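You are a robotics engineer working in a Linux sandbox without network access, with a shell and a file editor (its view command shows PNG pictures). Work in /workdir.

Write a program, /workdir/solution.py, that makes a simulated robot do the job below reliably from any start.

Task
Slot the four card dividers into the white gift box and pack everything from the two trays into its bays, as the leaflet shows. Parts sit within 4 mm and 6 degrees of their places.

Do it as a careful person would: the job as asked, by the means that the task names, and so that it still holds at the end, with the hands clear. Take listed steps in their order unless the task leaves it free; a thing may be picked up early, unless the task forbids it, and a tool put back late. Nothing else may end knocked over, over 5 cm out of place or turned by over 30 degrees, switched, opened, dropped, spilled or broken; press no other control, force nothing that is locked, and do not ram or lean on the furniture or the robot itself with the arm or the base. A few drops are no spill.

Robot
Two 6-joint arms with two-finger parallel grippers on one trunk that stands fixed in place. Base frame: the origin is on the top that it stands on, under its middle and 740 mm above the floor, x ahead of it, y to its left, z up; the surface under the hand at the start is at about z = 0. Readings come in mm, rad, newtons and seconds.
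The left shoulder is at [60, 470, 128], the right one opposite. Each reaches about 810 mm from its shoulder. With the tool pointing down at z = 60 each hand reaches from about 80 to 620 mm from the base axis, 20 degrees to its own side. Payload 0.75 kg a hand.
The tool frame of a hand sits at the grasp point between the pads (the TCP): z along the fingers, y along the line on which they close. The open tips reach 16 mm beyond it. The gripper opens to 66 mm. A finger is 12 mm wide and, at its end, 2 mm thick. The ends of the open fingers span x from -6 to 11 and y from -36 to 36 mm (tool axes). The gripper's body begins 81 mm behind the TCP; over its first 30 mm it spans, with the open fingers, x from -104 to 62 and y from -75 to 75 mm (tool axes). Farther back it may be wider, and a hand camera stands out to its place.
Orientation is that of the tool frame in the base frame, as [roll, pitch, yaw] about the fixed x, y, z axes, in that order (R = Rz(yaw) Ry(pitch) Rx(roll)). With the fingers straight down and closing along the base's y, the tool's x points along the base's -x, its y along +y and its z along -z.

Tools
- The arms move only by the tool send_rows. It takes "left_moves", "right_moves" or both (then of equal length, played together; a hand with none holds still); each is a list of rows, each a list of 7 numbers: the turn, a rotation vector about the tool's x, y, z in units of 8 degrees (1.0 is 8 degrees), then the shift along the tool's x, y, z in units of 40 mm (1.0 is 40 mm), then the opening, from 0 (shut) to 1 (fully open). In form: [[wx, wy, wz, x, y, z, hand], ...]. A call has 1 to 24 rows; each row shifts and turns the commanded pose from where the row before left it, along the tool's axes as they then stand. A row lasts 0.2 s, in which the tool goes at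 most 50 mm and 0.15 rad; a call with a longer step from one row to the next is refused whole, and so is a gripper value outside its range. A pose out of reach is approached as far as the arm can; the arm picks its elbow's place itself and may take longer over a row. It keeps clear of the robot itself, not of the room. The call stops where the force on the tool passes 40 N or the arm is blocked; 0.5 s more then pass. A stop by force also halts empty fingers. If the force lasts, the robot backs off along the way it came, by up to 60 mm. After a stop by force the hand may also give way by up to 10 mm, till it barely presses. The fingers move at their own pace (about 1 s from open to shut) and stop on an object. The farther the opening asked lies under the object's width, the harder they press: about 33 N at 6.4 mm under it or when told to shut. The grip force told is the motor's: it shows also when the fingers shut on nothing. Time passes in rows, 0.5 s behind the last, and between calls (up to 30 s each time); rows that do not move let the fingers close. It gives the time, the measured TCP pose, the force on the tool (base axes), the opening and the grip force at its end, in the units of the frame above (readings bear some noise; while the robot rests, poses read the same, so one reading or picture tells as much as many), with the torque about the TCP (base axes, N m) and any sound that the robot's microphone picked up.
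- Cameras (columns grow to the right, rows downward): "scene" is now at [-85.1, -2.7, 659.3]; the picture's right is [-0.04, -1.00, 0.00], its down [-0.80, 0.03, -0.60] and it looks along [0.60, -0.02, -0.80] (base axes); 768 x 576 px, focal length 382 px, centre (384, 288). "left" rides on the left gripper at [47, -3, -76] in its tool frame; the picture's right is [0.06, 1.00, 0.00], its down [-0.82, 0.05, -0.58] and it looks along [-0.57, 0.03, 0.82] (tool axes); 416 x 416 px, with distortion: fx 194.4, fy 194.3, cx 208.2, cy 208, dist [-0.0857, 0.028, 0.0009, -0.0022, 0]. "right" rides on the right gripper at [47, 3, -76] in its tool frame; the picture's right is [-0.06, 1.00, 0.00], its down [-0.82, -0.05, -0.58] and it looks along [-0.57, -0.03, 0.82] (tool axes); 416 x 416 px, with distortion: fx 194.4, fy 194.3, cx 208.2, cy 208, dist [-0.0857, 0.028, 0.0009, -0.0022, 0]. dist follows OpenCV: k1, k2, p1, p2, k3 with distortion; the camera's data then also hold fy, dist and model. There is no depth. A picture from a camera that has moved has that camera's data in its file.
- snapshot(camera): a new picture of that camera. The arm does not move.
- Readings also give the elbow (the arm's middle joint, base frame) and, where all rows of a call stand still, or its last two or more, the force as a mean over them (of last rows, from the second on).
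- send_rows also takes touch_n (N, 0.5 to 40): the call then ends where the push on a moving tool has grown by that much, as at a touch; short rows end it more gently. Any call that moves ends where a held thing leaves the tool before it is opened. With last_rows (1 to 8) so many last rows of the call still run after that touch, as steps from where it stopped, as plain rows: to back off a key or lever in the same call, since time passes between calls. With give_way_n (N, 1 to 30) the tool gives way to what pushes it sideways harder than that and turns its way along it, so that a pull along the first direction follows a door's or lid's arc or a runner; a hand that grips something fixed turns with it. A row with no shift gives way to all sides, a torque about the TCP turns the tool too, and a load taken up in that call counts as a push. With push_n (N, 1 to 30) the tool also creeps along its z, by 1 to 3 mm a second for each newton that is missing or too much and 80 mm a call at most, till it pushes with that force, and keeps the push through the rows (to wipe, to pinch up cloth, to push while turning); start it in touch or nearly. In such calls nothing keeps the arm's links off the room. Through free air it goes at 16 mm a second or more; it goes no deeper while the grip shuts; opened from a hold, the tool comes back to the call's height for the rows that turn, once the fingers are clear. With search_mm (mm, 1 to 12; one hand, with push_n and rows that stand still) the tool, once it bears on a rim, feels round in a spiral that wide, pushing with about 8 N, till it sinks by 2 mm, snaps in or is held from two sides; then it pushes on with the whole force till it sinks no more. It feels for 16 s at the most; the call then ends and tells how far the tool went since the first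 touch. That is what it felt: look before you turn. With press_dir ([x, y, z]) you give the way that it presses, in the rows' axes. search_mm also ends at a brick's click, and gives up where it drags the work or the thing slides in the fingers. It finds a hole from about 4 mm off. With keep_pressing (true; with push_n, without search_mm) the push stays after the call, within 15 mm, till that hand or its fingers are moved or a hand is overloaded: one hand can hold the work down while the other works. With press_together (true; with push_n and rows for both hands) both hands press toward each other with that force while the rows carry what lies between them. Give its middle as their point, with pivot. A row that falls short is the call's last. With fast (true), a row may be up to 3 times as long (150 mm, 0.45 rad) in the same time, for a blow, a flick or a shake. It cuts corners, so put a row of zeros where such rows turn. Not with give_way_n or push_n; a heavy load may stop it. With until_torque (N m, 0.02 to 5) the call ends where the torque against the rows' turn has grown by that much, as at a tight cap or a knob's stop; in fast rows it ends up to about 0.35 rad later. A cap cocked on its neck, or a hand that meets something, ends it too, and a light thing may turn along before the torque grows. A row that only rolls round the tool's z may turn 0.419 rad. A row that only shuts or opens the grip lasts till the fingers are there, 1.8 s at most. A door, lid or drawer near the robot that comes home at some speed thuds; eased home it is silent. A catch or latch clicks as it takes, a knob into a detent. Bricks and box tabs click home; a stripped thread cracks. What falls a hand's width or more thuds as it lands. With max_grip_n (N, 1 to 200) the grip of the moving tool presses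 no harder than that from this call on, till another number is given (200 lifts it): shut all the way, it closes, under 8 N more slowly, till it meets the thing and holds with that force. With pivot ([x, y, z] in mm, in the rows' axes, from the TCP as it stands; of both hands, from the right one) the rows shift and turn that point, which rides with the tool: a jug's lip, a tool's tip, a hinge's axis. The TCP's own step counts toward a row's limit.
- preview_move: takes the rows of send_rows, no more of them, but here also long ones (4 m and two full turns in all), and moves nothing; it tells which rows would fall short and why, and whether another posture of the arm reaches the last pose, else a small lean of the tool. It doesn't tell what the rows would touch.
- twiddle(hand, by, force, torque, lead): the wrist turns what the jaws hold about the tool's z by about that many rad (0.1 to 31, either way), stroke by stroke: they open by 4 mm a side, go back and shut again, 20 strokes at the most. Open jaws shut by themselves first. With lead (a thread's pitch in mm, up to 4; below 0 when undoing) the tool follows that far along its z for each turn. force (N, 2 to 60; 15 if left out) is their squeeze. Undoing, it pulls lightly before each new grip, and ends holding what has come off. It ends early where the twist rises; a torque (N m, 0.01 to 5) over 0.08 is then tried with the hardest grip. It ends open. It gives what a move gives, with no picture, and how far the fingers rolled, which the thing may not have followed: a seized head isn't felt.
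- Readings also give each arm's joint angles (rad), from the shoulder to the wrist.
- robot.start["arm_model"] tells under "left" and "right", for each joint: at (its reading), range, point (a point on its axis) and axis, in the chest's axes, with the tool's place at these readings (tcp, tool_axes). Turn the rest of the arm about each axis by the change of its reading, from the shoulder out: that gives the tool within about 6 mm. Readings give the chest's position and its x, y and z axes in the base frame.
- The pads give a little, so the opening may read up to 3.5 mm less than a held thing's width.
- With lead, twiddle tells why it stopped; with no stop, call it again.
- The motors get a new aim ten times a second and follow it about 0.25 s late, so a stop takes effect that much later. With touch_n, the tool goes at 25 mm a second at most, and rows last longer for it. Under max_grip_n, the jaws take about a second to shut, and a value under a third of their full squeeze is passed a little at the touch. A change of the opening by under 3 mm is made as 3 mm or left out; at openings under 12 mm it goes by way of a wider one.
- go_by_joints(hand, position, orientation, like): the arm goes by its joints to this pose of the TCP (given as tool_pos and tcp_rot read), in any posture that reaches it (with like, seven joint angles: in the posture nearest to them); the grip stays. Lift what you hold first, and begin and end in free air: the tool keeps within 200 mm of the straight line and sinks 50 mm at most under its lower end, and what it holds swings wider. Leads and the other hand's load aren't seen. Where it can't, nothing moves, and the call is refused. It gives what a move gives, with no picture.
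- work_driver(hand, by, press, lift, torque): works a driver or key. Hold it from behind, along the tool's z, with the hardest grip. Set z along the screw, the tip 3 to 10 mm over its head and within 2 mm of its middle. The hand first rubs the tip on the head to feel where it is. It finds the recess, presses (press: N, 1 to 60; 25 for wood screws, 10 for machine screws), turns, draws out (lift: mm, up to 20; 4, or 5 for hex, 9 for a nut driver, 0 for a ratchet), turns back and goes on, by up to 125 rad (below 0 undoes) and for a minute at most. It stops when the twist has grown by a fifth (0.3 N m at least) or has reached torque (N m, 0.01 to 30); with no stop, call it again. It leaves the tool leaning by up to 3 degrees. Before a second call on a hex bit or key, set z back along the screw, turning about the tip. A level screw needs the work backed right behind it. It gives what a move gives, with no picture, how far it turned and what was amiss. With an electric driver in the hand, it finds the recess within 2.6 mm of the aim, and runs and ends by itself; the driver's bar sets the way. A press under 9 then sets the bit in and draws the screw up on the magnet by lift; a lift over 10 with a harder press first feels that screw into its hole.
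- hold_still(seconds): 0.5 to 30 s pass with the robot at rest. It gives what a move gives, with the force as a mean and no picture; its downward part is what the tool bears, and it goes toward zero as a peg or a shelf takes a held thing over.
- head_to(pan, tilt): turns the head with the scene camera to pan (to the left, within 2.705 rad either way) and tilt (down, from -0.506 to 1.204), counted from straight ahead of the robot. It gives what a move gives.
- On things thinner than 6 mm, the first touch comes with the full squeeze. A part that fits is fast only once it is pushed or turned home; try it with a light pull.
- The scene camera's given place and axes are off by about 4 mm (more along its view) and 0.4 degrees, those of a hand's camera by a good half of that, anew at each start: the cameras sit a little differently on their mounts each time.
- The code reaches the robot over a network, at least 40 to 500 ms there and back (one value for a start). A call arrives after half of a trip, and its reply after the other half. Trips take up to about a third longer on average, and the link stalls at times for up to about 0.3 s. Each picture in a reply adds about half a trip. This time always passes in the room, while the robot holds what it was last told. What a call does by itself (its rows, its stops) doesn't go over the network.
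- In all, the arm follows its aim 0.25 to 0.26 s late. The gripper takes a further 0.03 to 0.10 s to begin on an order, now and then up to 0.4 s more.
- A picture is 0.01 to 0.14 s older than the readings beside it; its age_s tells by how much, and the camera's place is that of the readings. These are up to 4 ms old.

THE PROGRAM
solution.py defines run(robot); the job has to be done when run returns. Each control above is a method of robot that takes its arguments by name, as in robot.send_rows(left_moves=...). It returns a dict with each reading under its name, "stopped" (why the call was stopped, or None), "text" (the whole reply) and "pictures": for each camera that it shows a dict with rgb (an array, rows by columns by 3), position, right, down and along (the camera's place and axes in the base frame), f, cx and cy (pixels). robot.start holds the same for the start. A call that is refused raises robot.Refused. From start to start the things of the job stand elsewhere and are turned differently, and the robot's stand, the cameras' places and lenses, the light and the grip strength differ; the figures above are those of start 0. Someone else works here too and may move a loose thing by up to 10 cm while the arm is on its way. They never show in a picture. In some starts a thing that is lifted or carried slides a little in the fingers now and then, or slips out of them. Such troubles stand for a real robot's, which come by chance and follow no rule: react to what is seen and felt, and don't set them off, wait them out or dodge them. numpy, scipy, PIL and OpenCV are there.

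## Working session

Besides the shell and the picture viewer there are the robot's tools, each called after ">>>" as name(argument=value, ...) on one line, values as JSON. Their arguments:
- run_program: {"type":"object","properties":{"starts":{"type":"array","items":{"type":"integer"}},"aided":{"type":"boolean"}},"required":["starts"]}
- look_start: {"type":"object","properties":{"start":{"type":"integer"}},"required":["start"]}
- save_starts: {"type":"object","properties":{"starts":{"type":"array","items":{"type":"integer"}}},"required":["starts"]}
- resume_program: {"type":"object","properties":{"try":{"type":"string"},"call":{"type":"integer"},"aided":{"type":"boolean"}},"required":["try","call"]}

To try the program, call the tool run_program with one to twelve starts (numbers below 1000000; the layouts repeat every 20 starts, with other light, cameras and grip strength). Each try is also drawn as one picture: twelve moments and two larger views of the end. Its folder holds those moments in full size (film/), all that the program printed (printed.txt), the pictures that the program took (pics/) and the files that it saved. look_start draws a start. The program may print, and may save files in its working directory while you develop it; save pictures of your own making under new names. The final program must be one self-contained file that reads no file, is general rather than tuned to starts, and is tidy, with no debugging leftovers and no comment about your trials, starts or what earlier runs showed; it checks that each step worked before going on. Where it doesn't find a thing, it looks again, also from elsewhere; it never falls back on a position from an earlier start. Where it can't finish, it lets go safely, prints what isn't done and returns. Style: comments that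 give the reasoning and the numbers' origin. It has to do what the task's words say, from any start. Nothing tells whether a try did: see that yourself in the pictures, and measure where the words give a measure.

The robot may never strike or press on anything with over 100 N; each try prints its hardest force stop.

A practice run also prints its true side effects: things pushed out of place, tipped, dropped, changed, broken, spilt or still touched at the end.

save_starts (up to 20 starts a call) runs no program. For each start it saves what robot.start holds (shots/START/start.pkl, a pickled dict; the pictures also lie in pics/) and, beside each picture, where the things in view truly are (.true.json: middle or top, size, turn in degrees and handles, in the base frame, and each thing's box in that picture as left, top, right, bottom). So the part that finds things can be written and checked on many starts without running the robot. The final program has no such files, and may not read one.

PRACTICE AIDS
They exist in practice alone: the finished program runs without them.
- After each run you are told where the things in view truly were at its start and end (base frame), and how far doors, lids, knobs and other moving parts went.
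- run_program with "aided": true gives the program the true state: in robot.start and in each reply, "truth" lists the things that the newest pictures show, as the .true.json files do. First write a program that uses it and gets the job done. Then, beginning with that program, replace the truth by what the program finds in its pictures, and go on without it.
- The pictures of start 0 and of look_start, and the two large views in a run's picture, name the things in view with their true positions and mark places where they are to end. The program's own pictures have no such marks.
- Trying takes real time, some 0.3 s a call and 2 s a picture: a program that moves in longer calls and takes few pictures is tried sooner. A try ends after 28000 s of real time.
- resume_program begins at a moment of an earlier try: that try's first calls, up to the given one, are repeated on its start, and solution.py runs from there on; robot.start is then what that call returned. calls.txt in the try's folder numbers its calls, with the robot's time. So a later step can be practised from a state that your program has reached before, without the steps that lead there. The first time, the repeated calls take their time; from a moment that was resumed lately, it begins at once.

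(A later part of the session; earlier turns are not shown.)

```bash
cd /workdir && cat src/h_survey.py
```

```text
# ----------------------------------------------------------------------------
# Taking stock, and finding again what has moved
# ----------------------------------------------------------------------------
# How many there are of each small thing, and how it is turned on its tray.
KIT = {'tube': (2, 0), 'charger': (2, 0), 'insert': (1, 0), 'dental kit': (1, 0), 'comb': (1, 0),
       'cotton buds': (1, 0), 'cable': (1, 90), 'tea': (1, 90), 'towel': (2, 0), 'battery': (2, 0), 'bottle': (2, 0)}
# The dividers stand in a rack. One looks like the next, so they are sought together.
RACK = [('long divider', pose())] + [('short divider', pose(-RACK_PITCH * k, yaw=-90)) for k in (1, 2, 3)]
RACK_SHAPE = joined([(SHAPES[kind], T) for kind, T in RACK])
# The axes of a thing that can point up when it has toppled. A tube can stand on its cap, or lie on its face.
UP = (0, 0, 1)
FACES = [(0, 1, 0), (0, -1, 0), (1, 0, 0), (-1, 0, 0), (0, 0, -1)]
TUBE_OVER = TUBE_AXIS @ pose(roll=180) @ inv(TUBE_AXIS)
TOPPLED = {**dict.fromkeys(('battery', 'tea', 'charger', *CARTONS), FACES), 'insert': FACES[:4], 'bottle': FACES[:1],
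           'short divider': FACES[:2], 'long divider': FACES[2:4], 'tube': [tuple(TUBE_AXIS[:3, 0]), tuple(TUBE_OVER[2, :3])]}


def stance(thing, T):
    """Of the axes of a thing that can point up, the one that comes nearest to it at a pose."""
    return max([UP] + TOPPLED.get(thing.kind, []), key=lambda up: T[2, :3] @ up)


def laid(world, shape, T, up):
    """The pose nearest to T in which a shape rests with a given axis of its own pointing up."""
    axis = T[:3, :3] @ up
    turn = unit(np.cross(axis, (0, 1e-6, 1))) * np.arccos(np.clip(axis[2], -1, 1))
    T = about(apply(T, shape.middle), twist(np.r_[0, 0, 0, turn])) @ T
    return raised(T, world.level(shape, T) - (T[2, 3] if up == UP else lowest(shape, T)))


def widest_turn(thing):
    """Only a tube and a bottle have two different ends, and a whole tray is never turned far."""
    return 180 if thing.kind in ('tube', 'bottle') else 30 if thing.kind in FURNITURE else 90


def turns_of(shape, T, most):
    """The turns to try in a search: fine enough that no corner of the shape moves by more than 3.5 mm."""
    step = 360.0 if shape.is_round and tilt_of(T) < 45 else min(12.0, 200 / shape.radius)
    return np.arange(-int(most / step), int(most / step) + 1) * step


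def sightings(world, view, shape, T, half, turn, count):
    """Scored poses of a shape within `half` mm and `turn` degrees of T, the best first."""
    others, turns, found = world.bodies() + world.blinds(), turns_of(shape, T, turn), []
    peaks = [(score, raised(X, world.level(shape, X) - world.level(shape, T)))
             for score, X in search(view, shape, T, half, turns, 4 if shape.radius > LARGE else 2, 6 * count)]
    for score, X in itertools.islice((peak for peak in peaks if world.is_free(shape, peak[1])), count):
        fits = snaps([view], shape, X, others, resting(shape, X, 4, 3), 8 if shape.radius > LARGE else 1)
        X, match, points = max(fits, key=lambda fit: fit[1])
        if match > 0.4 and points > 13 and world.is_free(shape, X):
            found.append((match + 0.5 * score, X))
    return sorted(found, key=lambda item: -item[0])


def missing(world):
    wanted = dict({kind: count for kind, (count, _) in KIT.items()}, **{'long divider': 1, 'box': 1, 'tray': 2})
    return [kind for kind, count in wanted.items() if len(world.of_kind(kind)) < count]


def find_furniture(world, picture):
    """The box in the middle and a tray on either side of it. Each teaches the camera's pose and tint for the next."""
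    for kind, y in (('box', -40), ('tray', 290), ('tray', -350)):
        if not any(abs(thing.pose[1, 3] - y) < 170 for thing in world.of_kind(kind)):
            view = world.look(picture, None) if world.things else world.view(picture, None)
            for _, T in sightings(world, view, SHAPES[kind], pose(330, y), 160, 25, 12)[:1]:
                world.add(kind, laid(world, SHAPES[kind], T, UP))


def find_kit(world, view, trays, turn):
    """Look for all that is missing on and around trays. The surest sighting takes its place first."""
    found = []
    for tray, kind in itertools.product(trays, missing(world)):
        floor = pose(*tray.pose[:2, 3], FLOOR, yaw_of(tray.pose))
        if kind == 'long divider':
            found += [(score + 0.2, kind, tray, T) for score, T in sightings(world, view, RACK_SHAPE, floor, 140, turn, 4)]
        elif kind in KIT:
            count, yaw = KIT[kind]
            found += [(score, kind, tray, T) for score, T in
                      sightings(world, view, SHAPES[kind], floor @ pose(yaw=yaw), 140, turn, count + 3)]
    for score, kind, tray, T in sorted(found, key=lambda item: -item[0]):
        parts = RACK if kind == 'long divider' else [(kind, pose())]
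        if score > 0.7 and kind in missing(world) and all(world.is_free(SHAPES[k], T @ X) for k, X in parts):
            for k, X in parts:
                world.add(k, T @ X)
            if parts is RACK:
                tray.shape = SHAPES['tray with rack']


def viewpoint(arm, target, yaw, pitch, distance, roll=0.0):
    """A tool pose from which the hand's camera has a target in the open part of its picture."""
    T = pose(0, 0, 0, yaw, pitch, roll) @ DOWN
    camera = T @ arm.mount
    ray = camera[:3, :3] @ unit(np.array([0, -0.3, 1]))
    return within_reach(arm, shifted(T, target - distance * ray - camera[:3, 3]))


def close_views(rig, point):
    """Views of a point from the nearer free hand, from the first three different sides that it can reach."""
    arm, sides = min(rig.arms, key=lambda arm: (rig.held(arm) is not None, -arm.sign * point[1])), []
    for yaw, pitch in (0, -10), (-70, -10), (-30, -30), (-100, -30), (-35, 0), (0, 15), (-100, 15), (40, 0), (0, 35):
        T = viewpoint(arm, point, arm.sign * yaw, pitch, 260)
        if len(sides) < 3 and reaches(arm, T, 0, 0) and all(apart(T @ arm.mount, side)[0] > 60 for side in sides):
            sides.append(T @ arm.mount)
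            rig.travel(arm, T)
            yield rig.look(arm)


def calibrate(rig, arm):
    """Pictures of the known things from different postures teach the arm's errors."""
    world = rig.world
    box = world.box.pose[:3, 3]
    tray = max((thing.pose[:3, 3] for thing in world.of_kind('tray')), key=lambda place: arm.sign * place[1])
    pictures, aligned, agreed = [rig.picture(arm)], 0, 0
    for share, yaw, pitch, roll, distance in ((0.3, -20, 0, 0, 330), (0, 20, -15, 0, 270), (0, -80, 0, 0, 270),
                                              (1, -80, -25, 0, 290), (1, -35, -10, -15, 270), (1, 0, -15, 0, 260)):
        rig.travel(arm, viewpoint(arm, tray + share * (box - tray), arm.sign * yaw, pitch, distance, arm.sign * roll))
        pictures.append(rig.picture(arm))
        aligned += world.align_fingers(pictures, arm)
        agreed += world.look(pictures[-1], arm, rough=agreed < 2).fit > 0.6
    if agreed < 4 or not aligned:
        raise Trouble("the %s hand's pictures do not agree with the scene" % arm.side)


def take_stock(rig):
    """Find everything, first with the scene camera and then, for what is missing, from the hands."""
    world = rig.world
    for arm in rig.arms:
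        rig.park(arm)
    for turn in (12, 45):
        if missing(world):
            picture = rig.picture(None)
            find_furniture(world, picture)
            find_kit(world, world.look(picture, None), world.of_kind('tray'), turn)
            world.look(picture, None)
    if set(FURNITURE) & set(missing(world)):
        raise Trouble('the box and both trays were not found')
    for arm in rig.arms:
        calibrate(rig, arm)
        rig.park(arm)
    for tray in world.of_kind('tray'):
        for view in close_views(rig, tray.pose[:3, 3]) if missing(world) else ():
            find_kit(world, view, [tray], 45)
    review(rig)


def seek(world, view, thing, half):
    """Where a thing has been shifted to, within `half` mm of where it last was; None if it isn't seen."""
    shape, was_lost, thing.lost = world.loaded(thing), thing.lost, True
    T = laid(world, shape, thing.pose, stance(thing, thing.pose))
    found = sightings(world, view, shape, T, half, widest_turn(thing), 6)
    thing.lost = was_lost
    return next((X for score, X in found if score > 0.7), None)


def falls(world, view, thing, spot):
    """Rough poses into which a thing may have fallen near a spot, at any height. Opposite faces look alike."""
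    shape, found = thing.shape, []
    # Propped up by one end, a thing slants less than when it leans sideways.
    slants = [pose(yaw=90 * (thing.kind == 'long divider'), **{axis: side * angle})[:3, 2]
              for axis, angle in (('pitch', 17), ('roll', 37)) for side in (1, -1)]
    for up, rise in itertools.product([UP, *map(tuple, slants), *TOPPLED.get(thing.kind, [])], (0, 20, 45)):
        if sum(up) > 0:
            T = raised(laid(world, shape, shifted(thing.pose, spot - thing.middle), up), rise)
            peaks = search(view, shape, T, 120, turns_of(shape, T, widest_turn(thing)), 2, 8)
            found += itertools.islice((peak for peak in peaks if world.is_free(shape, raised(peak[1], 10))), 2)
    return [T for _, T in sorted(found, key=lambda peak: -peak[0])[:8]]


def marks_shown(world, view, thing, T):
    """How plainly a view shows a thing's marks where a pose would have them: above 0 if they are there, below if not."""
    total, origin = 0.0, view.T[:3, 3]
    for mark in MARKS.get(thing.kind, []):
        points = apply(T, np.linspace(mark.first, mark.last, 9) + np.outer((0, -1, 1), mark.aside)[:, None])
        rays, uv = (points[1:] - origin).reshape(-1, 3), view.project(points)
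        depth = cast([(thing.shape, T)] + world.bodies(thing) + world.blinds(), origin, unit(rays))[0]
        facing = abs(unit(rays.mean(0)) @ unit(np.cross(points[0, 1] - points[0, 0], points[1, 0] - points[0, 0])))
        if (depth > np.linalg.norm(rays, axis=1) - 6).all() and facing > 0.3 and view.sees(uv).all():
            light = np.log(sample(view.smooth, uv)).mean((1, 2))
            total += facing * (np.clip(min((light[1:] - light[0]) / mark.darker), 0, 1) - mark.lack)
    return total


def oriented(world, views, thing, T):
    """Of a pose and its half turns, the one that the marks speak for; else the one nearest to how the thing last was."""
    shape = thing.shape
    turns = [about(shape.middle, pose(**{axis: 180})) for axis in ('yaw', 'pitch', 'roll') if not shape.is_round]
    if thing.kind == 'tube':
        turns = [TUBE_OVER]
    return max([T] + [T @ turn for turn in turns],
               key=lambda X: sum(marks_shown(world, view, thing, X) for view in views) - apart(X, thing.pose)[1] / 1000)


def examine(world, views, thing, guesses):
    """Fit rough poses of a thing to several views. Gives the likeliest, with a score; lying plainly counts for it."""
    def borrowed(T):
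        """The share of the outline that lies on the edges of known things, and so proves nothing."""
        return np.hstack([tree.query(Outline(view, [(shape, T)] + others, [0]).uv)[0] < 2
                          for view, tree in zip(views, edges)]).mean()

    shape, others, found = thing.shape, world.bodies() + world.blinds(), [(0.0, None)]
    edges = [KDTree(Outline(view, others, range(len(world.bodies())), 1.5).uv) for view in views]
    for T, scales in itertools.product(guesses, ((0.3,), (10, 5))):
        for scale in scales:
            T, match, points = home_in(views, shape, T, others, resting(shape, T, 5, 5, scale, scale))
        flat = laid(world, shape, T, stance(thing, T))
        rise = lowest(shape, T) - lowest(shape, flat)
        plain = abs(rise) < 3 and apart(T, flat)[1] < 4
        propped = rise > -4 and gap([(shape, T)], world.bodies()) < 4
        if match > 0.4 and points > 60 and (plain or propped) and world.is_free(shape, raised(T, 0 if plain else 3)):
            bonus = 0.1 * plain + 0.05 * (tilt_of(T) < 45) + 0.1 * np.log(points / 200) - max(0, borrowed(T) - 0.2)
            found.append((match + bonus, flat if plain else T))
    score, T = max(found, key=lambda item: item[0])
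    return score, T if T is None else oriented(world, views, thing, T)


def recover(rig, thing, overview):
    """Find a lost thing. It may lie on anything and at any slant, so views from several sides must agree on it."""
    world, found = rig.world, []
    sighted = [T for T in (seek(world, overview, thing, half) for half in (120, 330)) if T is not None]
    for T in [thing.pose] + sighted[-1:]:
        spot = apply(T, thing.shape.middle) * (1, 1, 0)
        views = list(close_views(rig, spot))
        found.append(examine(world, views, thing, sighted + [thing.pose]))
        if found[-1][0] < 0.9:
            guesses = [X for view in [overview] + views for X in falls(world, view, thing, spot)]
            found.append(examine(world, views, thing, guesses))
        if found[-1][0] >= 0.75:
            break
    best = max(found, key=lambda item: item[0])[1]
    if best is None:
        raise Trouble('the %s cannot be found' % thing.kind)
    world.stand(thing, best, resting(thing.shape, best, 1.5, 1.5, 1, 1.5))


def review(rig):
    """Check what is believed against the scene camera, and seek what has moved or is lost."""
    world = rig.world
    for arm in rig.arms:
        rig.park(arm)
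    picture = rig.picture(None)
    view = world.look(picture, None)
    for thing in world.known():
        # What is in the box is mostly hidden from here, so a poor match says little about it.
        exposed = thing is world.box or not (thing.rides_on(world.box) or thing.holder in rig.arms)
        loose = thing.kind not in FURNITURE
        T = seek(world, view, thing, 120) if exposed and world.support(thing, 10) < (0.35 if loose else 0.55) else None
        if T is not None:
            world.stand(thing, T, resting(thing.shape, T, 3, 2))
            thing.lost = loose  # only a close look tells whether it has tipped or turned over
            view = world.look(picture, None)
    for thing in world.things:
        if thing.lost:
            recover(rig, thing, view)
```

```bash
cd /workdir && grep -n -A40 "CHECKPOINT 3" runs/032_start49/log.txt | cut -c1-220 | head -70
```

```text
205:[276 469s] CHECKPOINT 3
206-[276 469s] route 0.0 s [-27.5   0.    4.    0.    0.    0. ]
207-[277 474s] == take long divider left [470.9 252.3  21.7] grip [ 0.   2.2 35.8] [ 0.5  7.9 90.7] w 3
208-[279 479s] look 99 left fit 0.69 innov 0.8 0.33 
209-[279 479s]  follow long  0.94/172 on 0.69 TRUE [135.4 288.9  21.5] yaw 0 tilt 2 est [137.  291.9  21.2]
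210-[284 486s] look 100 left fit 0.70 innov 0.4 0.04 
211-[284 486s]  follow long  0.97/170 on 0.70 TRUE [135.4 288.9  21.5] yaw 0 tilt 2 est [137.1 292.   21.2]
212-[288 492s] look 101 left fit 0.84 innov 0.1 0.03 
213-[288 492s]  follow long  0.98/402 on 0.84 TRUE [135.4 288.9  21.5] yaw 0 tilt 2 est [137.2 292.   21.2]
214-[289 494s] gripped 2.1 21.1 [0.2 0.8 0.3 0.5 0.6 0.3]
215-[291 497s] release [0. 0. 0. 0. 0. 0.] bottom 4.3 at [-27.5   0.    4. ]
216-[295 506s] look 102 right fit 0.70 innov 0.6 0.21 
217-[295 506s] look 103 left fit 0.65 innov 0.7 0.42 
218-[295 506s]  follow long  0.48/533 on 0.74 TRUE [-30.2  -0.7 122.6] yaw -15 tilt 1 est [-30.1  -0.4 123.2]
219-[295 506s] inspect z 105.4 off [-2.  -1.1 -0.  -0.1 -0.5 -3. ] miss 9.0 slid 4.9 inhand [ 0.1 -0.7 -0.6]
220-[295 506s] release [0. 0. 0. 0. 0. 0.] bottom 4.3 at [-27.5   0.    4. ]
221-[304 523s] look 104 right fit 0.59 innov 0.1 0.02 long :0.14
222-[304 523s] look 105 left fit 0.77 innov 0.3 0.05 long :0.15
223-[304 523s] CHASED long divider from 0.15 by [-0.3  5.4  5.9 -5.2  0.1  2.2]
224-[304 523s] look 106 right fit 0.65 innov 0.1 0.02 
225-[304 523s] look 107 left fit 0.78 innov 0.0 0.01 
226-[304 523s]  follow long  0.67/526 on 0.73 TRUE [-24.1   1.3  83.6] yaw -8 tilt 2 est [-22.9   9.1  89.5]
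227-[304 523s] inspect z 59.7 off [ 2.8  8.  12.2 -5.7 -0.1  3.3] miss 12.2 slid 20.6 inhand [-7.9 -6.9  5. ]
228-[310 536s] look 108 right fit 0.58 innov 0.2 0.02 long :0.17
229-[310 536s] look 109 left fit 0.71 innov 0.4 0.07 
230-[310 536s]  follow long  0.57/568 on 0.62 TRUE [-30.2  -4.6  77.6] yaw -12 tilt 1 est [-28.    3.3  83.8]
231-[310 536s] inspect z 65.9 off [-0.9  3.1  0.2  0.1 -0.1 -0.2] miss 3.3 slid 0.2 inhand [-8.1 -6.9  5. ]
232-[315 544s] look 110 right fit 0.62 innov 0.1 0.01 long :0.16
233-[315 544s] look 111 left fit 0.71 innov 0.1 0.04 
234-[315 544s]  follow long  0.52/567 on 0.66 TRUE [-30.2  -7.6  79.6] yaw -12 tilt 2 est [-28.2   0.2  86.3]
235-[315 544s] inspect z 68.7 off [-0.6 -0.  -0.2 -0.   0.1 -0.1] miss 0.7 slid 0.1 inhand [-8.1 -6.9  5. ]
236-[320 551s] look 112 right fit 0.65 innov 0.0 0.01 long :0.15
237-[320 551s] look 113 left fit 0.69 innov 0.1 0.05 
238-[320 551s]  follow long  0.50/583 on 0.66 TRUE [-29.2  -7.6  67.6] yaw -11 tilt 6 est [-27.1   1.   74.4]
239-[320 551s] inspect z 56.2 off [ 0.4  1.   0.3  0.2  0.1 -1.8] miss 4.6 slid 0.2 inhand [-8.1 -6.9  5. ]
240-[325 564s] look 114 right fit 0.60 innov 0.0 0.01 long :0.17
241-[325 564s] look 115 left fit 0.69 innov 0.1 0.09 
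242-[325 564s] CHASED long divider from 0.50 by [-0.  -6.7 -6.7 -6.1 -0.  -0. ]
243-[325 564s] look 116 right fit 0.71 innov 0.1 0.01 
244-[325 564s] look 117 left fit 0.73 innov 0.1 0.03 
245-[325 564s]  follow long  0.71/588 on 0.71 TRUE [-28.2  -8.6  70.6] yaw 0 tilt 6 est [-28.1  -8.2  70.6]
```

```bash
cd /workdir && sed -n 245,290p runs/032_start49/log.txt | cut -c1-200; cat runs/032_start49/printed.txt | tail -5
```

```text
[325 564s]  follow long  0.71/588 on 0.71 TRUE [-28.2  -8.6  70.6] yaw 0 tilt 6 est [-28.1  -8.2  70.6]
[325 564s] inspect z 39.3 off [ -0.4 -10.2  13.5  -6.4  -0.2  -0.2] miss 11.0 slid 22.5 inhand [-1.5  0.3 10.9]
[326 573s] TROUBLE the left arm cannot reach [308. -45. 101.]
[331 585s] look 118 scene fit 0.75 innov 2.4 0.12 
[331 585s] TROUBLE there is no room for the long divider
[331 585s] TROUBLE there is no room for the long divider
[331 585s] TROUBLE there is no room for the long divider
[331 585s] TROUBLE there is no room for the long divider
[331 585s] TROUBLE there is no room for the long divider
[331 585s] TROUBLE there is no room for the long divider
[331 585s] TROUBLE there is no room for the long divider
[331 585s] TROUBLE there is no room for the long divider
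[331 585s] TROUBLE there is no room for the long divider
[331 585s] TROUBLE there is no room for the long divider
[331 585s] TROUBLE there is no room for the long divider
[331 585s] TROUBLE there is no room for the long divider
[331 585s] TROUBLE there is no room for the long divider
[331 585s] TROUBLE there is no room for the long divider
[331 585s] TROUBLE there is no room for the long divider
[331 585s] TROUBLE there is no room for the long divider
[331 585s] TROUBLE there is no room for the long divider
[331 585s] TROUBLE there is no room for the long divider
[331 585s] TROUBLE there is no room for the long divider
[331 585s] TROUBLE there is no room for the long divider
[331 585s] TROUBLE there is no room for the long divider
[331 585s] TROUBLE there is no room for the long divider
[331 585s] TROUBLE there is no room for the long divider
[331 585s] TROUBLE there is no room for the long divider
[331 585s] TROUBLE there is no room for the long divider
[331 585s] TROUBLE there is no room for the long divider
[331 585s] TROUBLE there is no room for the long divider
[331 585s] TROUBLE there is no room for the long divider
[331 585s] TROUBLE there is no room for the long divider
[331 585s] TROUBLE there is no room for the long divider
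[331 585s] TROUBLE there is no room for the long divider
[331 585s] TROUBLE there is no room for the long divider
[331 585s] TROUBLE there is no room for the long divider
[331 585s] TROUBLE there is no room for the long divider
[331 585s] TROUBLE there is no room for the long divider
[331 585s] TROUBLE there is no room for the long divider
[331 585s] TROUBLE there is no room for the long divider
[331 585s] TROUBLE there is no room for the long divider
[331 585s] TROUBLE there is no room for the long divider
[331 585s] TROUBLE there is no room for the long divider
[331 585s] TROUBLE there is no room for the long divider
[331 585s] TROUBLE there is no room for the long divider
Stopped: there is no room to put the long divider down. Not packed: long divider, tube, tube, charger, charger, insert, dental kit, cotton buds, comb, cable, tea, towel, towel, battery, battery, bottle, bottle.
The hands could not be taken away: the left arm cannot reach [125.  91. 154.].
```

```bash
cd /workdir && cat src/f_world.py
```

```text
# ----------------------------------------------------------------------------
# What is believed about the arms, the cameras and the things: one Kalman filter
# ----------------------------------------------------------------------------
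class Place:
    """A pose, `local`, on a holder: an arm, a thing, or None for the room."""

    def __init__(self, holder, local):
        self.holder, self.local = holder, local

    @property
    def pose(self):
        return self.local if self.holder is None else self.holder.pose @ self.local

    @property
    def spot(self):
        return tuple(self.local[:2, 3].round())


class Thing(Place):
    def __init__(self, kind, at):
        super().__init__(None, np.eye(4))
        self.kind, self.shape, self.at = kind, SHAPES[kind], at
        self.match, self.points = 1.0, 0  # how the last picture agreed, and on how many points
        self.lost, self.grip = False, None
        self.tried = collections.Counter()  # grips and stopovers, so that one that keeps failing is given up

    @property
    def body(self):
        return self.shape, self.pose

    @property
    def middle(self):
        return apply(self.pose, self.shape.middle)

    def rides_on(self, other):
        return self is other or (isinstance(self.holder, Thing) and self.holder.rides_on(other))


def resting(shape, T, shift, turn, rise=0.1, tilt=0.1):
    """The doubt about a shape that can shift and turn on a level surface, but hardly rise or tilt."""
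    return seen_from(T, pose(*apply(T, shape.middle)), spread((shift, shift, rise), (tilt, tilt, turn)))


def in_fingers(thing, slide, swivel):
    """The doubt about a held thing, which can only slide and swivel in the plane of the pads."""
    return seen_from(thing.local, np.eye(4), spread((slide, slide / 20, slide), (swivel / 20, swivel, swivel / 20)))


def pierces_wall(corners):
    """Whether some of a thing's corners, in the box's axes, lie well inside its walls and some outside."""
    outside = (np.abs(corners[corners[:, 2] < RIM - 3, :2]) - (BOX_X, BOX_Y)).max(1)
    return (outside < -5).any() and (outside > 1).any()


SLACK = spread(0.6, 0.2)             # what joint offsets leave unexplained of a hand's pose
MOUNT = spread((2.5, 2.5, 4), 0.25)  # how far a hand's camera sits from its given place
HEAD = 48                            # the scene camera's place in the state, after the arms'


class World:
    def __init__(self, start):
        self.arms = [Arm('left', start, 0), Arm('right', start, 24)]
        self.head = View(start['pictures']['scene']).T
        self.things, self.tints = [], {}
        # The wrist joints carry most of the 2 to 6 degrees by which a hand is misread.
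        arm = block_diag(np.diag((np.array([1.2, 1.2, 1.2, 4, 2.5, 3.5]) * DEG) ** 2),
                         spread(4, 0.8), MOUNT, SLACK)
        self.doubt = block_diag(arm, arm, spread((4, 4, 7), 0.45))
        for arm in self.arms:
            # All the same, the fingertips lie within some millimetres of their reading.
            self.learn(self.sway(arm)[:3], np.zeros(3), 7.0 ** 2 * np.eye(3))

    def add(self, kind, T):
        thing = Thing(kind, len(self.doubt))
        self.doubt = block_diag(self.doubt, np.zeros((6, 6)))
        self.stand(thing, T, resting(thing.shape, T, 5, 3, 0.2, 0.15))
        self.things.append(thing)

    def of_kind(self, *kinds):
        return [thing for thing in self.things if thing.kind in kinds]

    @property
    def box(self):
        return self.of_kind('box')[0]

    def known(self, *without):
        """The things whose places are known, but for some and for what rides on those."""
        without = [*without, *(thing for thing in self.things if thing.lost)]
        return [thing for thing in self.things if not any(thing.rides_on(other) for other in without)]

    def bodies(self, *without):
        return [thing.body for thing in self.known(*without)]

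    def loaded(self, thing):
        """The shape of a thing together with what rides on it."""
        parts = [other for other in self.things if other is thing or (other.rides_on(thing) and not other.lost)]
        return joined([(part.shape, inv(thing.pose) @ part.pose) for part in parts]) if parts[1:] else thing.shape

    def support(self, thing, least=25):
        """How the last picture agreed with a thing and its load; 1 if it showed too few points of them."""
        parts = [other for other in self.known() if other.rides_on(thing)]
        points = sum(part.points for part in parts)
        return sum(part.match * part.points for part in parts) / points if points > least else 1.0

    def ground(self, point):
        """The tray or the box that lies under a point, if any."""
        for thing in self.known():
            if thing.kind in FURNITURE and (np.abs(apply(inv(thing.pose), point)) < thing.shape.high)[:2].all():
                return thing
        return None

    def level(self, shape, T):
        """The height of the surface under a shape: a tray's floor, the box's, or the table."""
        return 0.0 if self.ground(apply(T, shape.middle)) is None else FLOOR

    def is_free(self, shape, T, *without):
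        """Two things can't stand in one place, but rough poses may overlap a little. Bottles stand in the insert."""
        for thing in self.known(*without) if shape.radius < LARGE else ():
            if thing.kind == 'box' and pierces_wall(apply(inv(thing.pose) @ T, shape.corners)):
                return False
            if thing.kind in FURNITURE or (thing.kind == 'insert' and shape.is_round):
                continue
            offset = np.abs(apply(inv(thing.pose) @ T, shape.middle) - thing.shape.middle)
            if (offset < (thing.shape.high - thing.shape.low) / 2 + 3).all() or gap([(shape, T)], [thing.body], 0) < -4:
                return False
        return True

    def block(self, at):
        return np.eye(6, len(self.doubt), at)

    def sway(self, part):
        """The step of an arm's tool or of a thing, in its own axes, for a step of the state."""
        if part is None:
            return np.zeros((6, len(self.doubt)))
        if isinstance(part, Thing):
            return self.block(part.at) + adjoint(inv(part.local)) @ self.sway(part.holder)
        return (part.jacobian(part.q + part.error[:6])[1] @ self.block(part.at)
                + adjoint(inv(part.pose) @ part.foot) @ self.block(part.at + 6) + self.block(part.at + 18))

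    def camera(self, arm):
        """The pose and the sway of an arm's camera, or of the scene camera for None."""
        if arm is None:
            return self.head, self.block(HEAD)
        return arm.camera(), adjoint(inv(arm.mount)) @ self.sway(arm) + self.block(arm.at + 12)

    def shift(self, step):
        for arm in self.arms:
            arm.error += step[arm.at:arm.at + 24]
            arm.pose = arm.true(arm.q)
        self.head = self.head @ twist(step[HEAD:HEAD + 6])
        for thing in self.things:
            thing.local = thing.local @ twist(step[thing.at:thing.at + 6])

    def learn(self, design, news, noise):
        gain = np.linalg.solve(design @ self.doubt @ design.T + noise, design @ self.doubt).T
        self.shift(gain @ news)
        self.doubt -= gain @ design @ self.doubt
        self.doubt = (self.doubt + self.doubt.T) / 2

    def loosen(self, at, doubt, keep=1.0):
        """Add doubt to six numbers of the state, and keep only a share of what was known of them."""
        self.doubt[at:at + 6] *= keep
        self.doubt[:, at:at + 6] *= keep
        self.doubt[at:at + 6, at:at + 6] += doubt

    def moved(self, arm, before):
        """An arm's slack belongs to a posture; it fades over about 150 mm or 40 degrees."""
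        distance, angle = apart(before, arm.pose)
        keep = np.exp(-distance / 150 - angle / 40)
        self.loosen(arm.at + 18, (1 - keep ** 2) * SLACK, keep)
        arm.error[18:] *= keep
        arm.pose = arm.true(arm.q)

    def hand_over(self, thing, holder):
        """From now on the thing rides with another holder."""
        change, sway, T = np.eye(len(self.doubt)), self.sway(thing), thing.pose
        thing.holder, thing.local = holder, T if holder is None else inv(holder.pose) @ T
        change[thing.at:thing.at + 6] = sway - adjoint(inv(thing.local)) @ self.sway(holder)
        self.doubt = change @ self.doubt @ change.T

    def put(self, thing, holder, local, doubt):
        """Believe a thing to be somewhere new, whatever was believed before."""
        thing.holder, thing.local, thing.lost = holder, local, False
        self.loosen(thing.at, doubt, 0.0)

    def stand(self, thing, T, doubt):
        """Believe a thing to rest at a pose, and to ride with what lies under it."""
        holder = None if thing.kind in FURNITURE else self.ground(apply(T, thing.shape.middle))
        self.put(thing, holder, T if holder is None else inv(holder.pose) @ T, doubt)

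    def view(self, picture, arm):
        view = View(picture)
        view.T, view.tint = self.camera(arm)[0], self.tints.get(arm, np.zeros(3))
        return view

    def blinds(self):
        return [body for arm in self.arms for body in arm.bodies(FINGER_BLINDS)]

    def rough_step(self, view, arm, things):
        """Where a camera's pose is much in doubt, the step of the state that brings it near."""
        bodies = [thing.body for thing in things] + self.blinds()
        sway = self.camera(arm)[1]
        doubt = sway @ self.doubt @ sway.T + spread(3, 0.2)
        step = hunt([view], [Outline(view, bodies, range(len(things)), 9.0)], bodies, view.T, doubt)
        return self.doubt @ sway.T @ np.linalg.solve(doubt, -step)

    def fit(self, view, arm, things, rough):
        """Fit the state to the edges of some things, and note how each of them agrees.

        Gives the step that was made and the doubt that is left.
        """
        information, total = np.linalg.inv(self.doubt), np.zeros(len(self.doubt))
        if rough:
            total = self.rough_step(view, arm, things)
            self.shift(total)
        view.fit = 0.0
        for thing in things:
            thing.match, thing.points = 0.0, 0
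        for limit in (9, 6, 4, 3) if rough else (12, 6, 3):
            view.T, camera_sway = self.camera(arm)
            bodies = [thing.body for thing in things] + self.blinds()
            outline = Outline(view, bodies, range(len(things)))
            if len(outline.uv) < 10:
                return total, self.doubt
            of_body, of_camera = outline.motion(view, bodies)
            design = of_camera @ camera_sway
            for number, thing in enumerate(things):
                design[outline.body == number] += of_body[outline.body == number] @ self.sway(thing)
            reach = np.clip(1.5 + 2.5 * np.sqrt((design @ self.doubt * design).sum(1)), 2, limit)
            # From close by, the errors of the shapes count for more than those of the picture.
            finest = np.maximum(0.7, 1.2 * np.linalg.norm(of_body[:, :3], axis=1))
            widths = [np.maximum(finest, reach * share) for share in (0.5, 0.4, 0.3, 0.22)]
            step, normal, fit = settle(design, *outline.find_edges(view, reach), information, -total, widths)
            self.shift(step)
            total = total + step
        view.T, view.fit = self.camera(arm)[0], fit.mean()
        outline.motion(view, [thing.body for thing in things] + self.blinds())
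        light = outline.colours.min(2) > np.log(60)
        if light.any() and view.fit > 0.45:
            view.tint = view.tint + 0.7 * np.median((outline.seen(view) - outline.colours)[light], axis=0)
        for number in np.unique(outline.body):
            things[number].match = agreement(view, outline, fit, number)
            things[number].points = (outline.body == number).sum()
        doubt = np.linalg.inv(normal)
        return total, (doubt + doubt.T) / 2

    def look(self, picture, arm, rough=False):
        """Learn from one picture. A thing that plainly isn't there is left out, lest it mislead."""
        things = self.known()
        for thing in things:
            # No shape is exact, so many pictures must not add up to certainty.
            self.loosen(thing.at, spread((0.1, 0.1, 0.02), (0.02, 0.02, 0.05)))
        self.loosen(HEAD if arm is None else arm.at + 18, spread(0.1, 0.03))
        view = self.view(picture, arm)
        step, doubt = self.fit(view, arm, things, rough)
        there = self.known(*(thing for thing in things if self.support(thing) < (0.3 if thing.kind in FURNITURE else 0.2)))
        if 0 < len(there) < len(things) and not rough:
            self.shift(-step)
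            view = self.view(picture, arm)
            doubt = self.fit(view, arm, there, rough)[1]
        self.doubt, self.tints[arm] = doubt, view.tint
        return view

    def look_together(self, pictures, arms):
        """Learn from the pictures of several hands, and note how each thing agrees with all of them."""
        views, sums = [], np.zeros((len(self.things), 2))
        for picture, arm in zip(pictures, arms):
            views.append(self.look(picture, arm))
            sums += [(thing.match * thing.points, thing.points) for thing in self.things]
        for thing, (total, points) in zip(self.things, sums):
            thing.match, thing.points = total / max(points, 1), points
        return views

    def chase(self, views, thing, doubt, perches=()):
        """Seek a thing within a wide doubt of its pose, or caught up near some perches. Believe only a far better match."""
        shape, others = self.loaded(thing), self.bodies(thing) + self.blinds()
        _, before, shown = snap(views, shape, thing.pose, others, spread(0.3, 0.2), [2.5])
        if before > (0.7 if perches else 0.6):
            return False
        # A slight tilt is more often a misfit than a thing that has caught on something.
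        fits = [fit for fit in (home_in(views, shape, T, others, resting(shape, T, 5, 5, 4, 7)) for T in perches)
                if (apply(fit[0], shape.corners) - apply(thing.pose, shape.corners))[:, 2].max() > 5]
        fits += [home_in(views, shape, thing.pose, others, doubt)] + snaps(views, shape, thing.pose, others, doubt, 30)
        for T, match, points in sorted(fits, key=lambda fit: -fit[1]):
            sunk = thing.kind not in FURNITURE and lowest(shape, T) < self.level(shape, T) - 2.5
            better = match > max(0.4, before + 0.18) and points > max(25, 0.6 * shown)
            if better and not sunk and self.is_free(thing.shape, T, thing):
                thing.local = thing.local @ inv(thing.pose) @ T
                self.loosen(thing.at, doubt / 16)
                return True
        return False

    def align_fingers(self, pictures, arm):
        """The open fingers' tips show how the camera sits on the hand. Tells whether they were made out.

        In the mean of several pictures the fingers stay sharp while the background fades.
        """
        view = View(dict(pictures[0], rgb=np.mean([picture['rgb'] for picture in pictures], axis=0)))
        fingers, step = hand_bodies(pose(z=1000), OPEN, FINGERS)[:2], np.zeros(6)
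        for reach in (None, 6, 3, 2):
            view.T = pose(z=1000) @ arm.mount @ twist(step)
            outline = Outline(view, fingers, [0, 1], 1.5)
            outline.keep((outline.local[:, 2] > -20) & (outline.owners < 0).any(0))
            if reach is None:
                step -= hunt([view], [outline], fingers, view.T, MOUNT)
                continue
            more, normal, fit = settle(outline.motion(view, fingers)[1], *outline.find_edges(view, reach),
                                       np.linalg.inv(MOUNT), -step, np.maximum(0.7, reach * np.array([0.5, 0.35, 0.25])))
            step += more
        if fit.mean() > 0.85:
            self.learn(self.block(arm.at + 12), step - arm.error[12:18], np.linalg.inv(normal) + spread(0.3, 0.1))
        return fit.mean() > 0.85
```

```bash
cd /workdir && export OMP_NUM_THREADS=1 OPENBLAS_NUM_THREADS=1 && cat lk.py && rm -f v/a.png && python3 lk.py 032 49 1.6 102 103 104 105 106 107 && ls v
```

```text
"""lk.py run looks... : overlay montage"""
from dev import *
import dev
def load(run,n):
    d=pickle.loads(np.load(f'{run}/look{n:03d}.npz')['d'].tobytes());d['pic']['rgb']=cv2.imdecode(d['pic']['rgb'],1);return d
_s=open('/workdir/shim.py').read();exec(_s[_s.index('def state'):_s.index('_look=')]);CALLS=[0]
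if __name__=='__main__':
    run=glob.glob('runs/'+sys.argv[1]+'*'+sys.argv[2])[0];ims=[];sc=float(sys.argv[3])
    for n in sys.argv[4:]:
        raw=n.endswith('r');n=int(n.rstrip('r'));d=load(run,n);v=View(d['pic'])
        im=overlay(v,None if raw else d['uv'],d['fit'],2,rot=d['arm'] is not None,crop=None if d['arm'] else (130,130,650,450)).copy()
        im=cv2.resize(im,None,fx=sc/2,fy=sc/2,interpolation=cv2.INTER_AREA);cv2.putText(im,str(n),(5,20),0,0.7,(255,255,0),2);ims.append(im)
    save(ims,max(1,min(len(ims),int(1400//max(i.shape[1] for i in ims)))))
a.png
b.png
m0.png
m12.png
m18.png
m6.png
```

View /workdir/v/a.png

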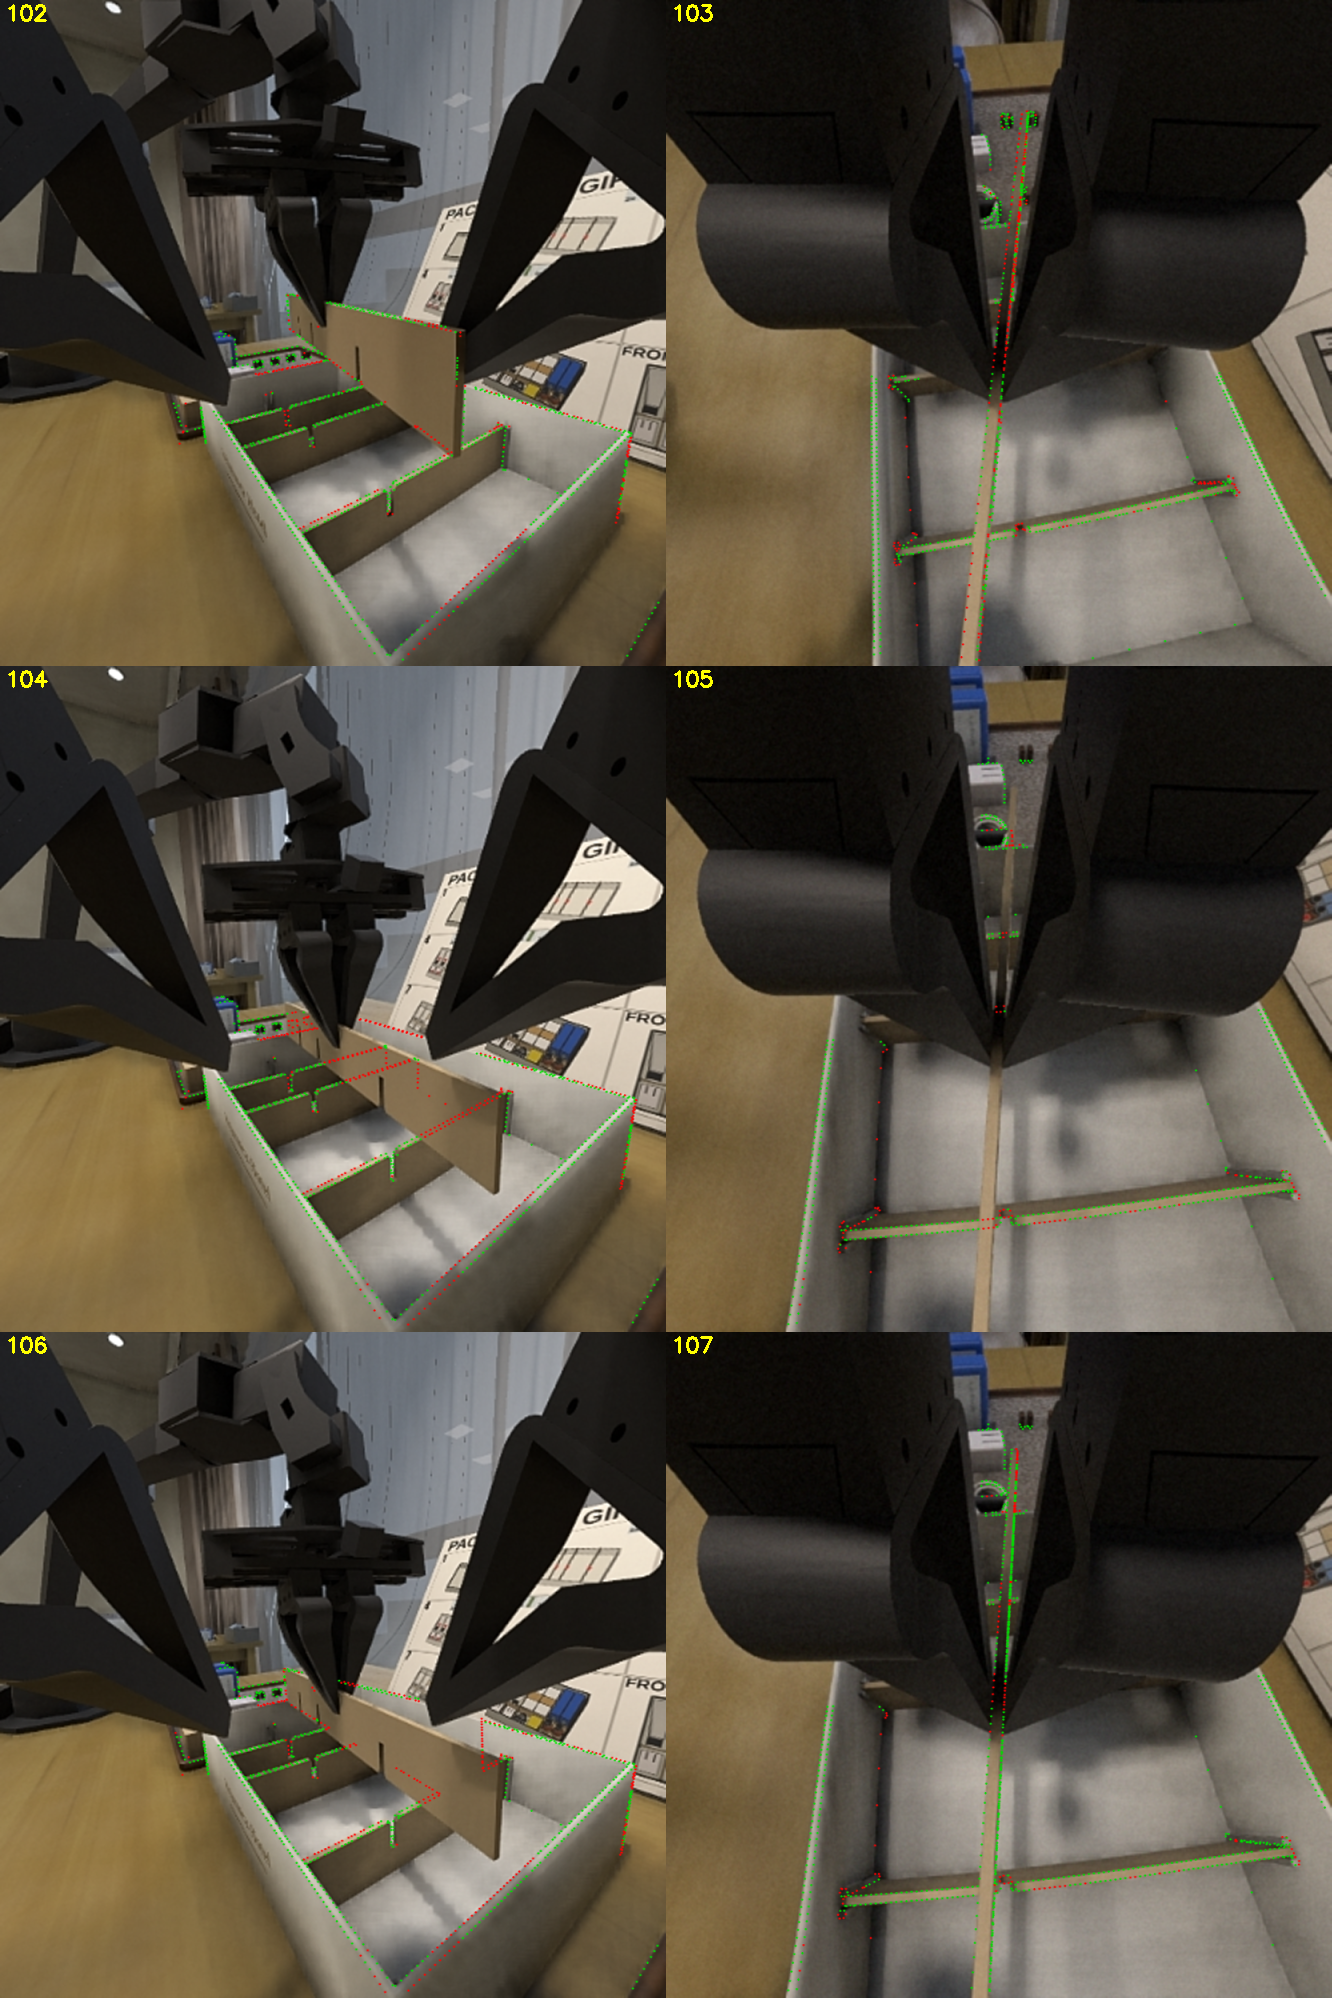

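```bash
cd /workdir && grep -n -A200 "CHECKPOINT 17" runs/032_start45/log.txt | grep -v "look " | cut -c1-200 | head -64
```

```text
939:[1248 2238s] CHECKPOINT 17
940-[1248 2238s] route 1.6 s [135.   0.   0.   0.   0.   0.]
941-[1249 2244s] == take battery left [282.6 376.4  36.2] grip [ 0.  0. 66.] [ 0.1 -0.1 -1.3] w 28
943-[1251 2249s]  follow batte 0.94/109 on 0.86 TRUE [-50.5 415.1  36.3] yaw -1 tilt 0 est [-49.3 416.6  36.3]
945-[1255 2254s]  follow batte 0.85/117 on 0.84 TRUE [-50.6 415.1  36.2] yaw -1 tilt 0 est [-49.  416.5  36.3]
947-[1259 2260s]  follow batte 0.82/119 on 0.85 TRUE [-50.6 415.1  36.2] yaw -1 tilt 0 est [-48.9 416.5  36.2]
948-[1260 2262s] gripped 27.6 32.9 [ 0.3  0.2 -0.1 -0.   0.9  0. ]
949-[1262 2266s] STOPPED stopped in row 5 (left hand): the held thing left the tool; the commanded pose is now the measured one
950-[1262 2266s] TROUBLE the left arm was stopped: stopped in row 5 (left hand): the held thing left the tool; the commanded pose is now the measured one
952-[1268 2275s] SEEK battery 0.82 False
953-[1268 2275s] SEEK battery 0.82 False
957-[1274 2287s] examine 1 0.00
958-[1274 2287s] examine 32 0.88
959-[1274 2287s] RECOVERED battery 51 s [292.6 425.9  22.5] yaw -1 tilt 104 TRUE [-40.4 464.1  22.1] yaw -1 tilt 106 est [-39.3 466.7  22.5]
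960-[1274 2287s] route 2.2 s [112.4  22.6  50.3 100.8 -41.8 100.8]
961-[1274 2287s] == take battery left [292.6 425.9  22.5] grip [18.5 -8.2 32. ] [-20.3  43.8 -15.2] w 64.0
963-[1276 2321s]  follow batte 0.94/150 on 1.00 TRUE [-39.7 464.1  22.1] yaw -1 tilt 106 est [-38.3 465.6  22.2]
965-[1279 2324s]  follow batte 0.94/153 on 1.00 TRUE [-39.7 464.1  22.1] yaw -1 tilt 106 est [-38.1 465.6  22.3]
966-[1283 2333s] TROUBLE the fingers met something above the battery
968-[1287 2340s] route 2.1 s [112.4  22.6  50.3 100.8 -41.8 100.8]
969-[1287 2340s] == take battery left [292.8 425.6  22.4] grip [18.5 -8.2 32. ] [-21.2  43.  -15.8] w 64.0
971-[1289 2347s]  follow batte 0.93/147 on 1.00 TRUE [-40.  465.1  21.3] yaw -1 tilt 105 est [-38.4 466.1  22.5]
973-[1292 2350s]  follow batte 0.93/153 on 1.00 TRUE [-40.  465.1  21.3] yaw -1 tilt 105 est [-38.4 466.   22.5]
974-[1296 2358s] TROUBLE the fingers met something above the battery
976-[1300 2366s] route 2.3 s [112.4  22.6  50.3 100.8 -41.8 100.8]
977-[1300 2366s] == take battery left [292.7 425.7  22.3] grip [18.5 -8.2 32. ] [-21.4  43.  -15.8] w 64.0
979-[1302 2372s]  follow batte 0.94/148 on 1.00 TRUE [-40.  465.1  21.4] yaw -1 tilt 105 est [-38.3 466.4  22.6]
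981-[1305 2375s]  follow batte 0.94/150 on 1.00 TRUE [-40.  465.1  21.4] yaw -1 tilt 105 est [-38.3 466.2  22.6]
982-[1309 2383s] TROUBLE the fingers met something above the battery
984-[1313 2391s] route 2.1 s [112.4  22.6  50.3 100.8 -41.8 100.8]
985-[1313 2391s] == take battery left [292.7 425.8  22.2] grip [ 13.  -10.1  32. ] [-17.6  28.8  -9.6] w 64.0
987-[1315 2396s]  follow batte 0.94/144 on 1.00 TRUE [-40.  465.1  21.6] yaw -1 tilt 105 est [-38.5 467.   22.7]
989-[1318 2400s]  follow batte 0.94/153 on 1.00 TRUE [-40.  465.1  21.6] yaw -1 tilt 105 est [-38.4 467.   22.6]
990-[1322 2408s] TROUBLE the fingers met something above the battery
992-[1326 2415s] route 2.2 s [112.4  22.6  50.3 100.8 -41.8 100.8]
993-[1326 2415s] == take battery left [292.7 426.3  21.9] grip [18.5 -8.2 32. ] [-21.1  42.9 -15.5] w 64.0
995-[1328 2421s]  follow batte 0.94/150 on 1.00 TRUE [-40.  465.1  21.8] yaw -1 tilt 105 est [-38.4 466.6  22.7]
997-[1331 2425s]  follow batte 0.94/149 on 1.00 TRUE [-40.  465.1  21.8] yaw -1 tilt 105 est [-38.3 466.5  22.8]
998-[1335 2433s] TROUBLE the fingers met something above the battery
1000-[1339 2440s] route 2.1 s [112.4  22.6  50.3 100.8 -41.8 100.8]
1001-[1339 2440s] == take battery left [292.7 426.   22. ] grip [ 13.  -10.1  32. ] [-17.5  28.9  -9.5] w 64.0
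1003-[1341 2446s]  follow batte 0.94/152 on 1.00 TRUE [-40.  465.1  22. ] yaw -1 tilt 106 est [-38.6 466.6  22.9]
1005-[1344 2449s]  follow batte 0.94/155 on 1.00 TRUE [-40.  465.1  22. ] yaw -1 tilt 106 est [-38.2 466.6  22.9]
1006-[1351 2463s] TROUBLE the fingers met something above the battery
1008-[1355 2470s] SEEK battery 0.00 False
1009-[1355 2470s] route 2.1 s [112.4  22.6  50.3 100.8 -41.8 100.8]
1010-[1355 2470s] == take battery left [293.  426.   21.9] grip [18.5 -8.2 32. ] [-21.4  43.1 -15.9] w 64.0
1012-[1357 2477s] TROUBLE the battery is not where it should be
1014-[1361 2485s] SEEK battery 0.02 False
1015-[1361 2485s] SEEK battery 0.02 False
1019-[1367 2496s] examine 1 0.00
1020-[1367 2496s] examine 32 0.00
1021-[1367 2496s] TROUBLE the battery cannot be found
1023-[1371 2532s] SEEK battery 0.02 False
1024-[1371 2532s] SEEK battery 0.02 False
1028-[1377 2544s] examine 1 0.00
1029-[1377 2544s] examine 32 0.00
1030-[1377 2544s] TROUBLE the battery cannot be found
1032-[1381 2580s] SEEK battery 0.02 False
1033-[1381 2580s] SEEK battery 0.02 False
1037-[1387 2592s] examine 1 0.00
1038-[1387 2592s] examine 32 0.00
1039-[1387 2592s] TROUBLE the battery cannot be found
1041-[1391 2628s] SEEK battery 0.02 False
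```

```bash
cd /workdir && export OMP_NUM_THREADS=1 OPENBLAS_NUM_THREADS=1 && sed -n 1002,1018p runs/032_start45/log.txt | cut -c1-100; sed -n 1344,1358p runs/032_start45/calls.txt | cut -c1-250
```

```text
[1341 2446s] look 400 left fit 0.78 innov 0.6 0.21 
[1341 2446s]  follow batte 0.94/152 on 1.00 TRUE [-40.  465.1  22. ] yaw -1 tilt 106 est [-38.6 466.
[1344 2449s] look 401 left fit 0.81 innov 0.2 0.09 
[1344 2449s]  follow batte 0.94/155 on 1.00 TRUE [-40.  465.1  22. ] yaw -1 tilt 106 est [-38.2 466.
[1351 2463s] TROUBLE the fingers met something above the battery
[1355 2470s] look 402 scene fit 0.87 innov 0.0 0.01 batte:0.00
[1355 2470s] SEEK battery 0.00 False
[1355 2470s] route 2.1 s [112.4  22.6  50.3 100.8 -41.8 100.8]
[1355 2470s] == take battery left [293.  426.   21.9] grip [18.5 -8.2 32. ] [-21.4  43.1 -15.9] w 64
[1357 2477s] look 403 left fit 0.43 innov 0.4 0.08 batte:0.02
[1357 2477s] TROUBLE the battery is not where it should be
[1361 2485s] look 404 scene fit 0.87 innov 0.0 0.01 batte:0.02
[1361 2485s] SEEK battery 0.02 False
[1361 2485s] SEEK battery 0.02 False
[1363 2489s] look 405 left fit 0.00 innov 0.0 0.00 tray:0.11 batte:0.02
[1365 2493s] look 406 left fit 0.76 innov 0.9 0.12 tray:0.08 batte:0.02
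[1367 2496s] look 407 left fit 0.00 innov 0.0 0.00 tray:0.20 batte:0.02
1344 2449.6 s snapshot
1345 2451.8 s send_rows
1346 2453.7 s send_rows
1347 2455.7 s send_rows
1348 2457.6 s send_rows
1349 2459.2 s send_rows
1350 2461.1 s send_rows
1351 2462.7 s send_rows
1352 2466.3 s send_rows
1353 2467.6 s send_rows
1354 2470.3 s send_rows
1355 2470.6 s snapshot
1356 2476.9 s send_rows
1357 2477.1 s snapshot
1358 2480.5 s send_rows
```

```bash
cd /workdir && export OMP_NUM_THREADS=1 OPENBLAS_NUM_THREADS=1 && rm -f v/a.png && python3 lk.py 032 45 1.1 401r 403r 405r
```

```text
(no output)
```

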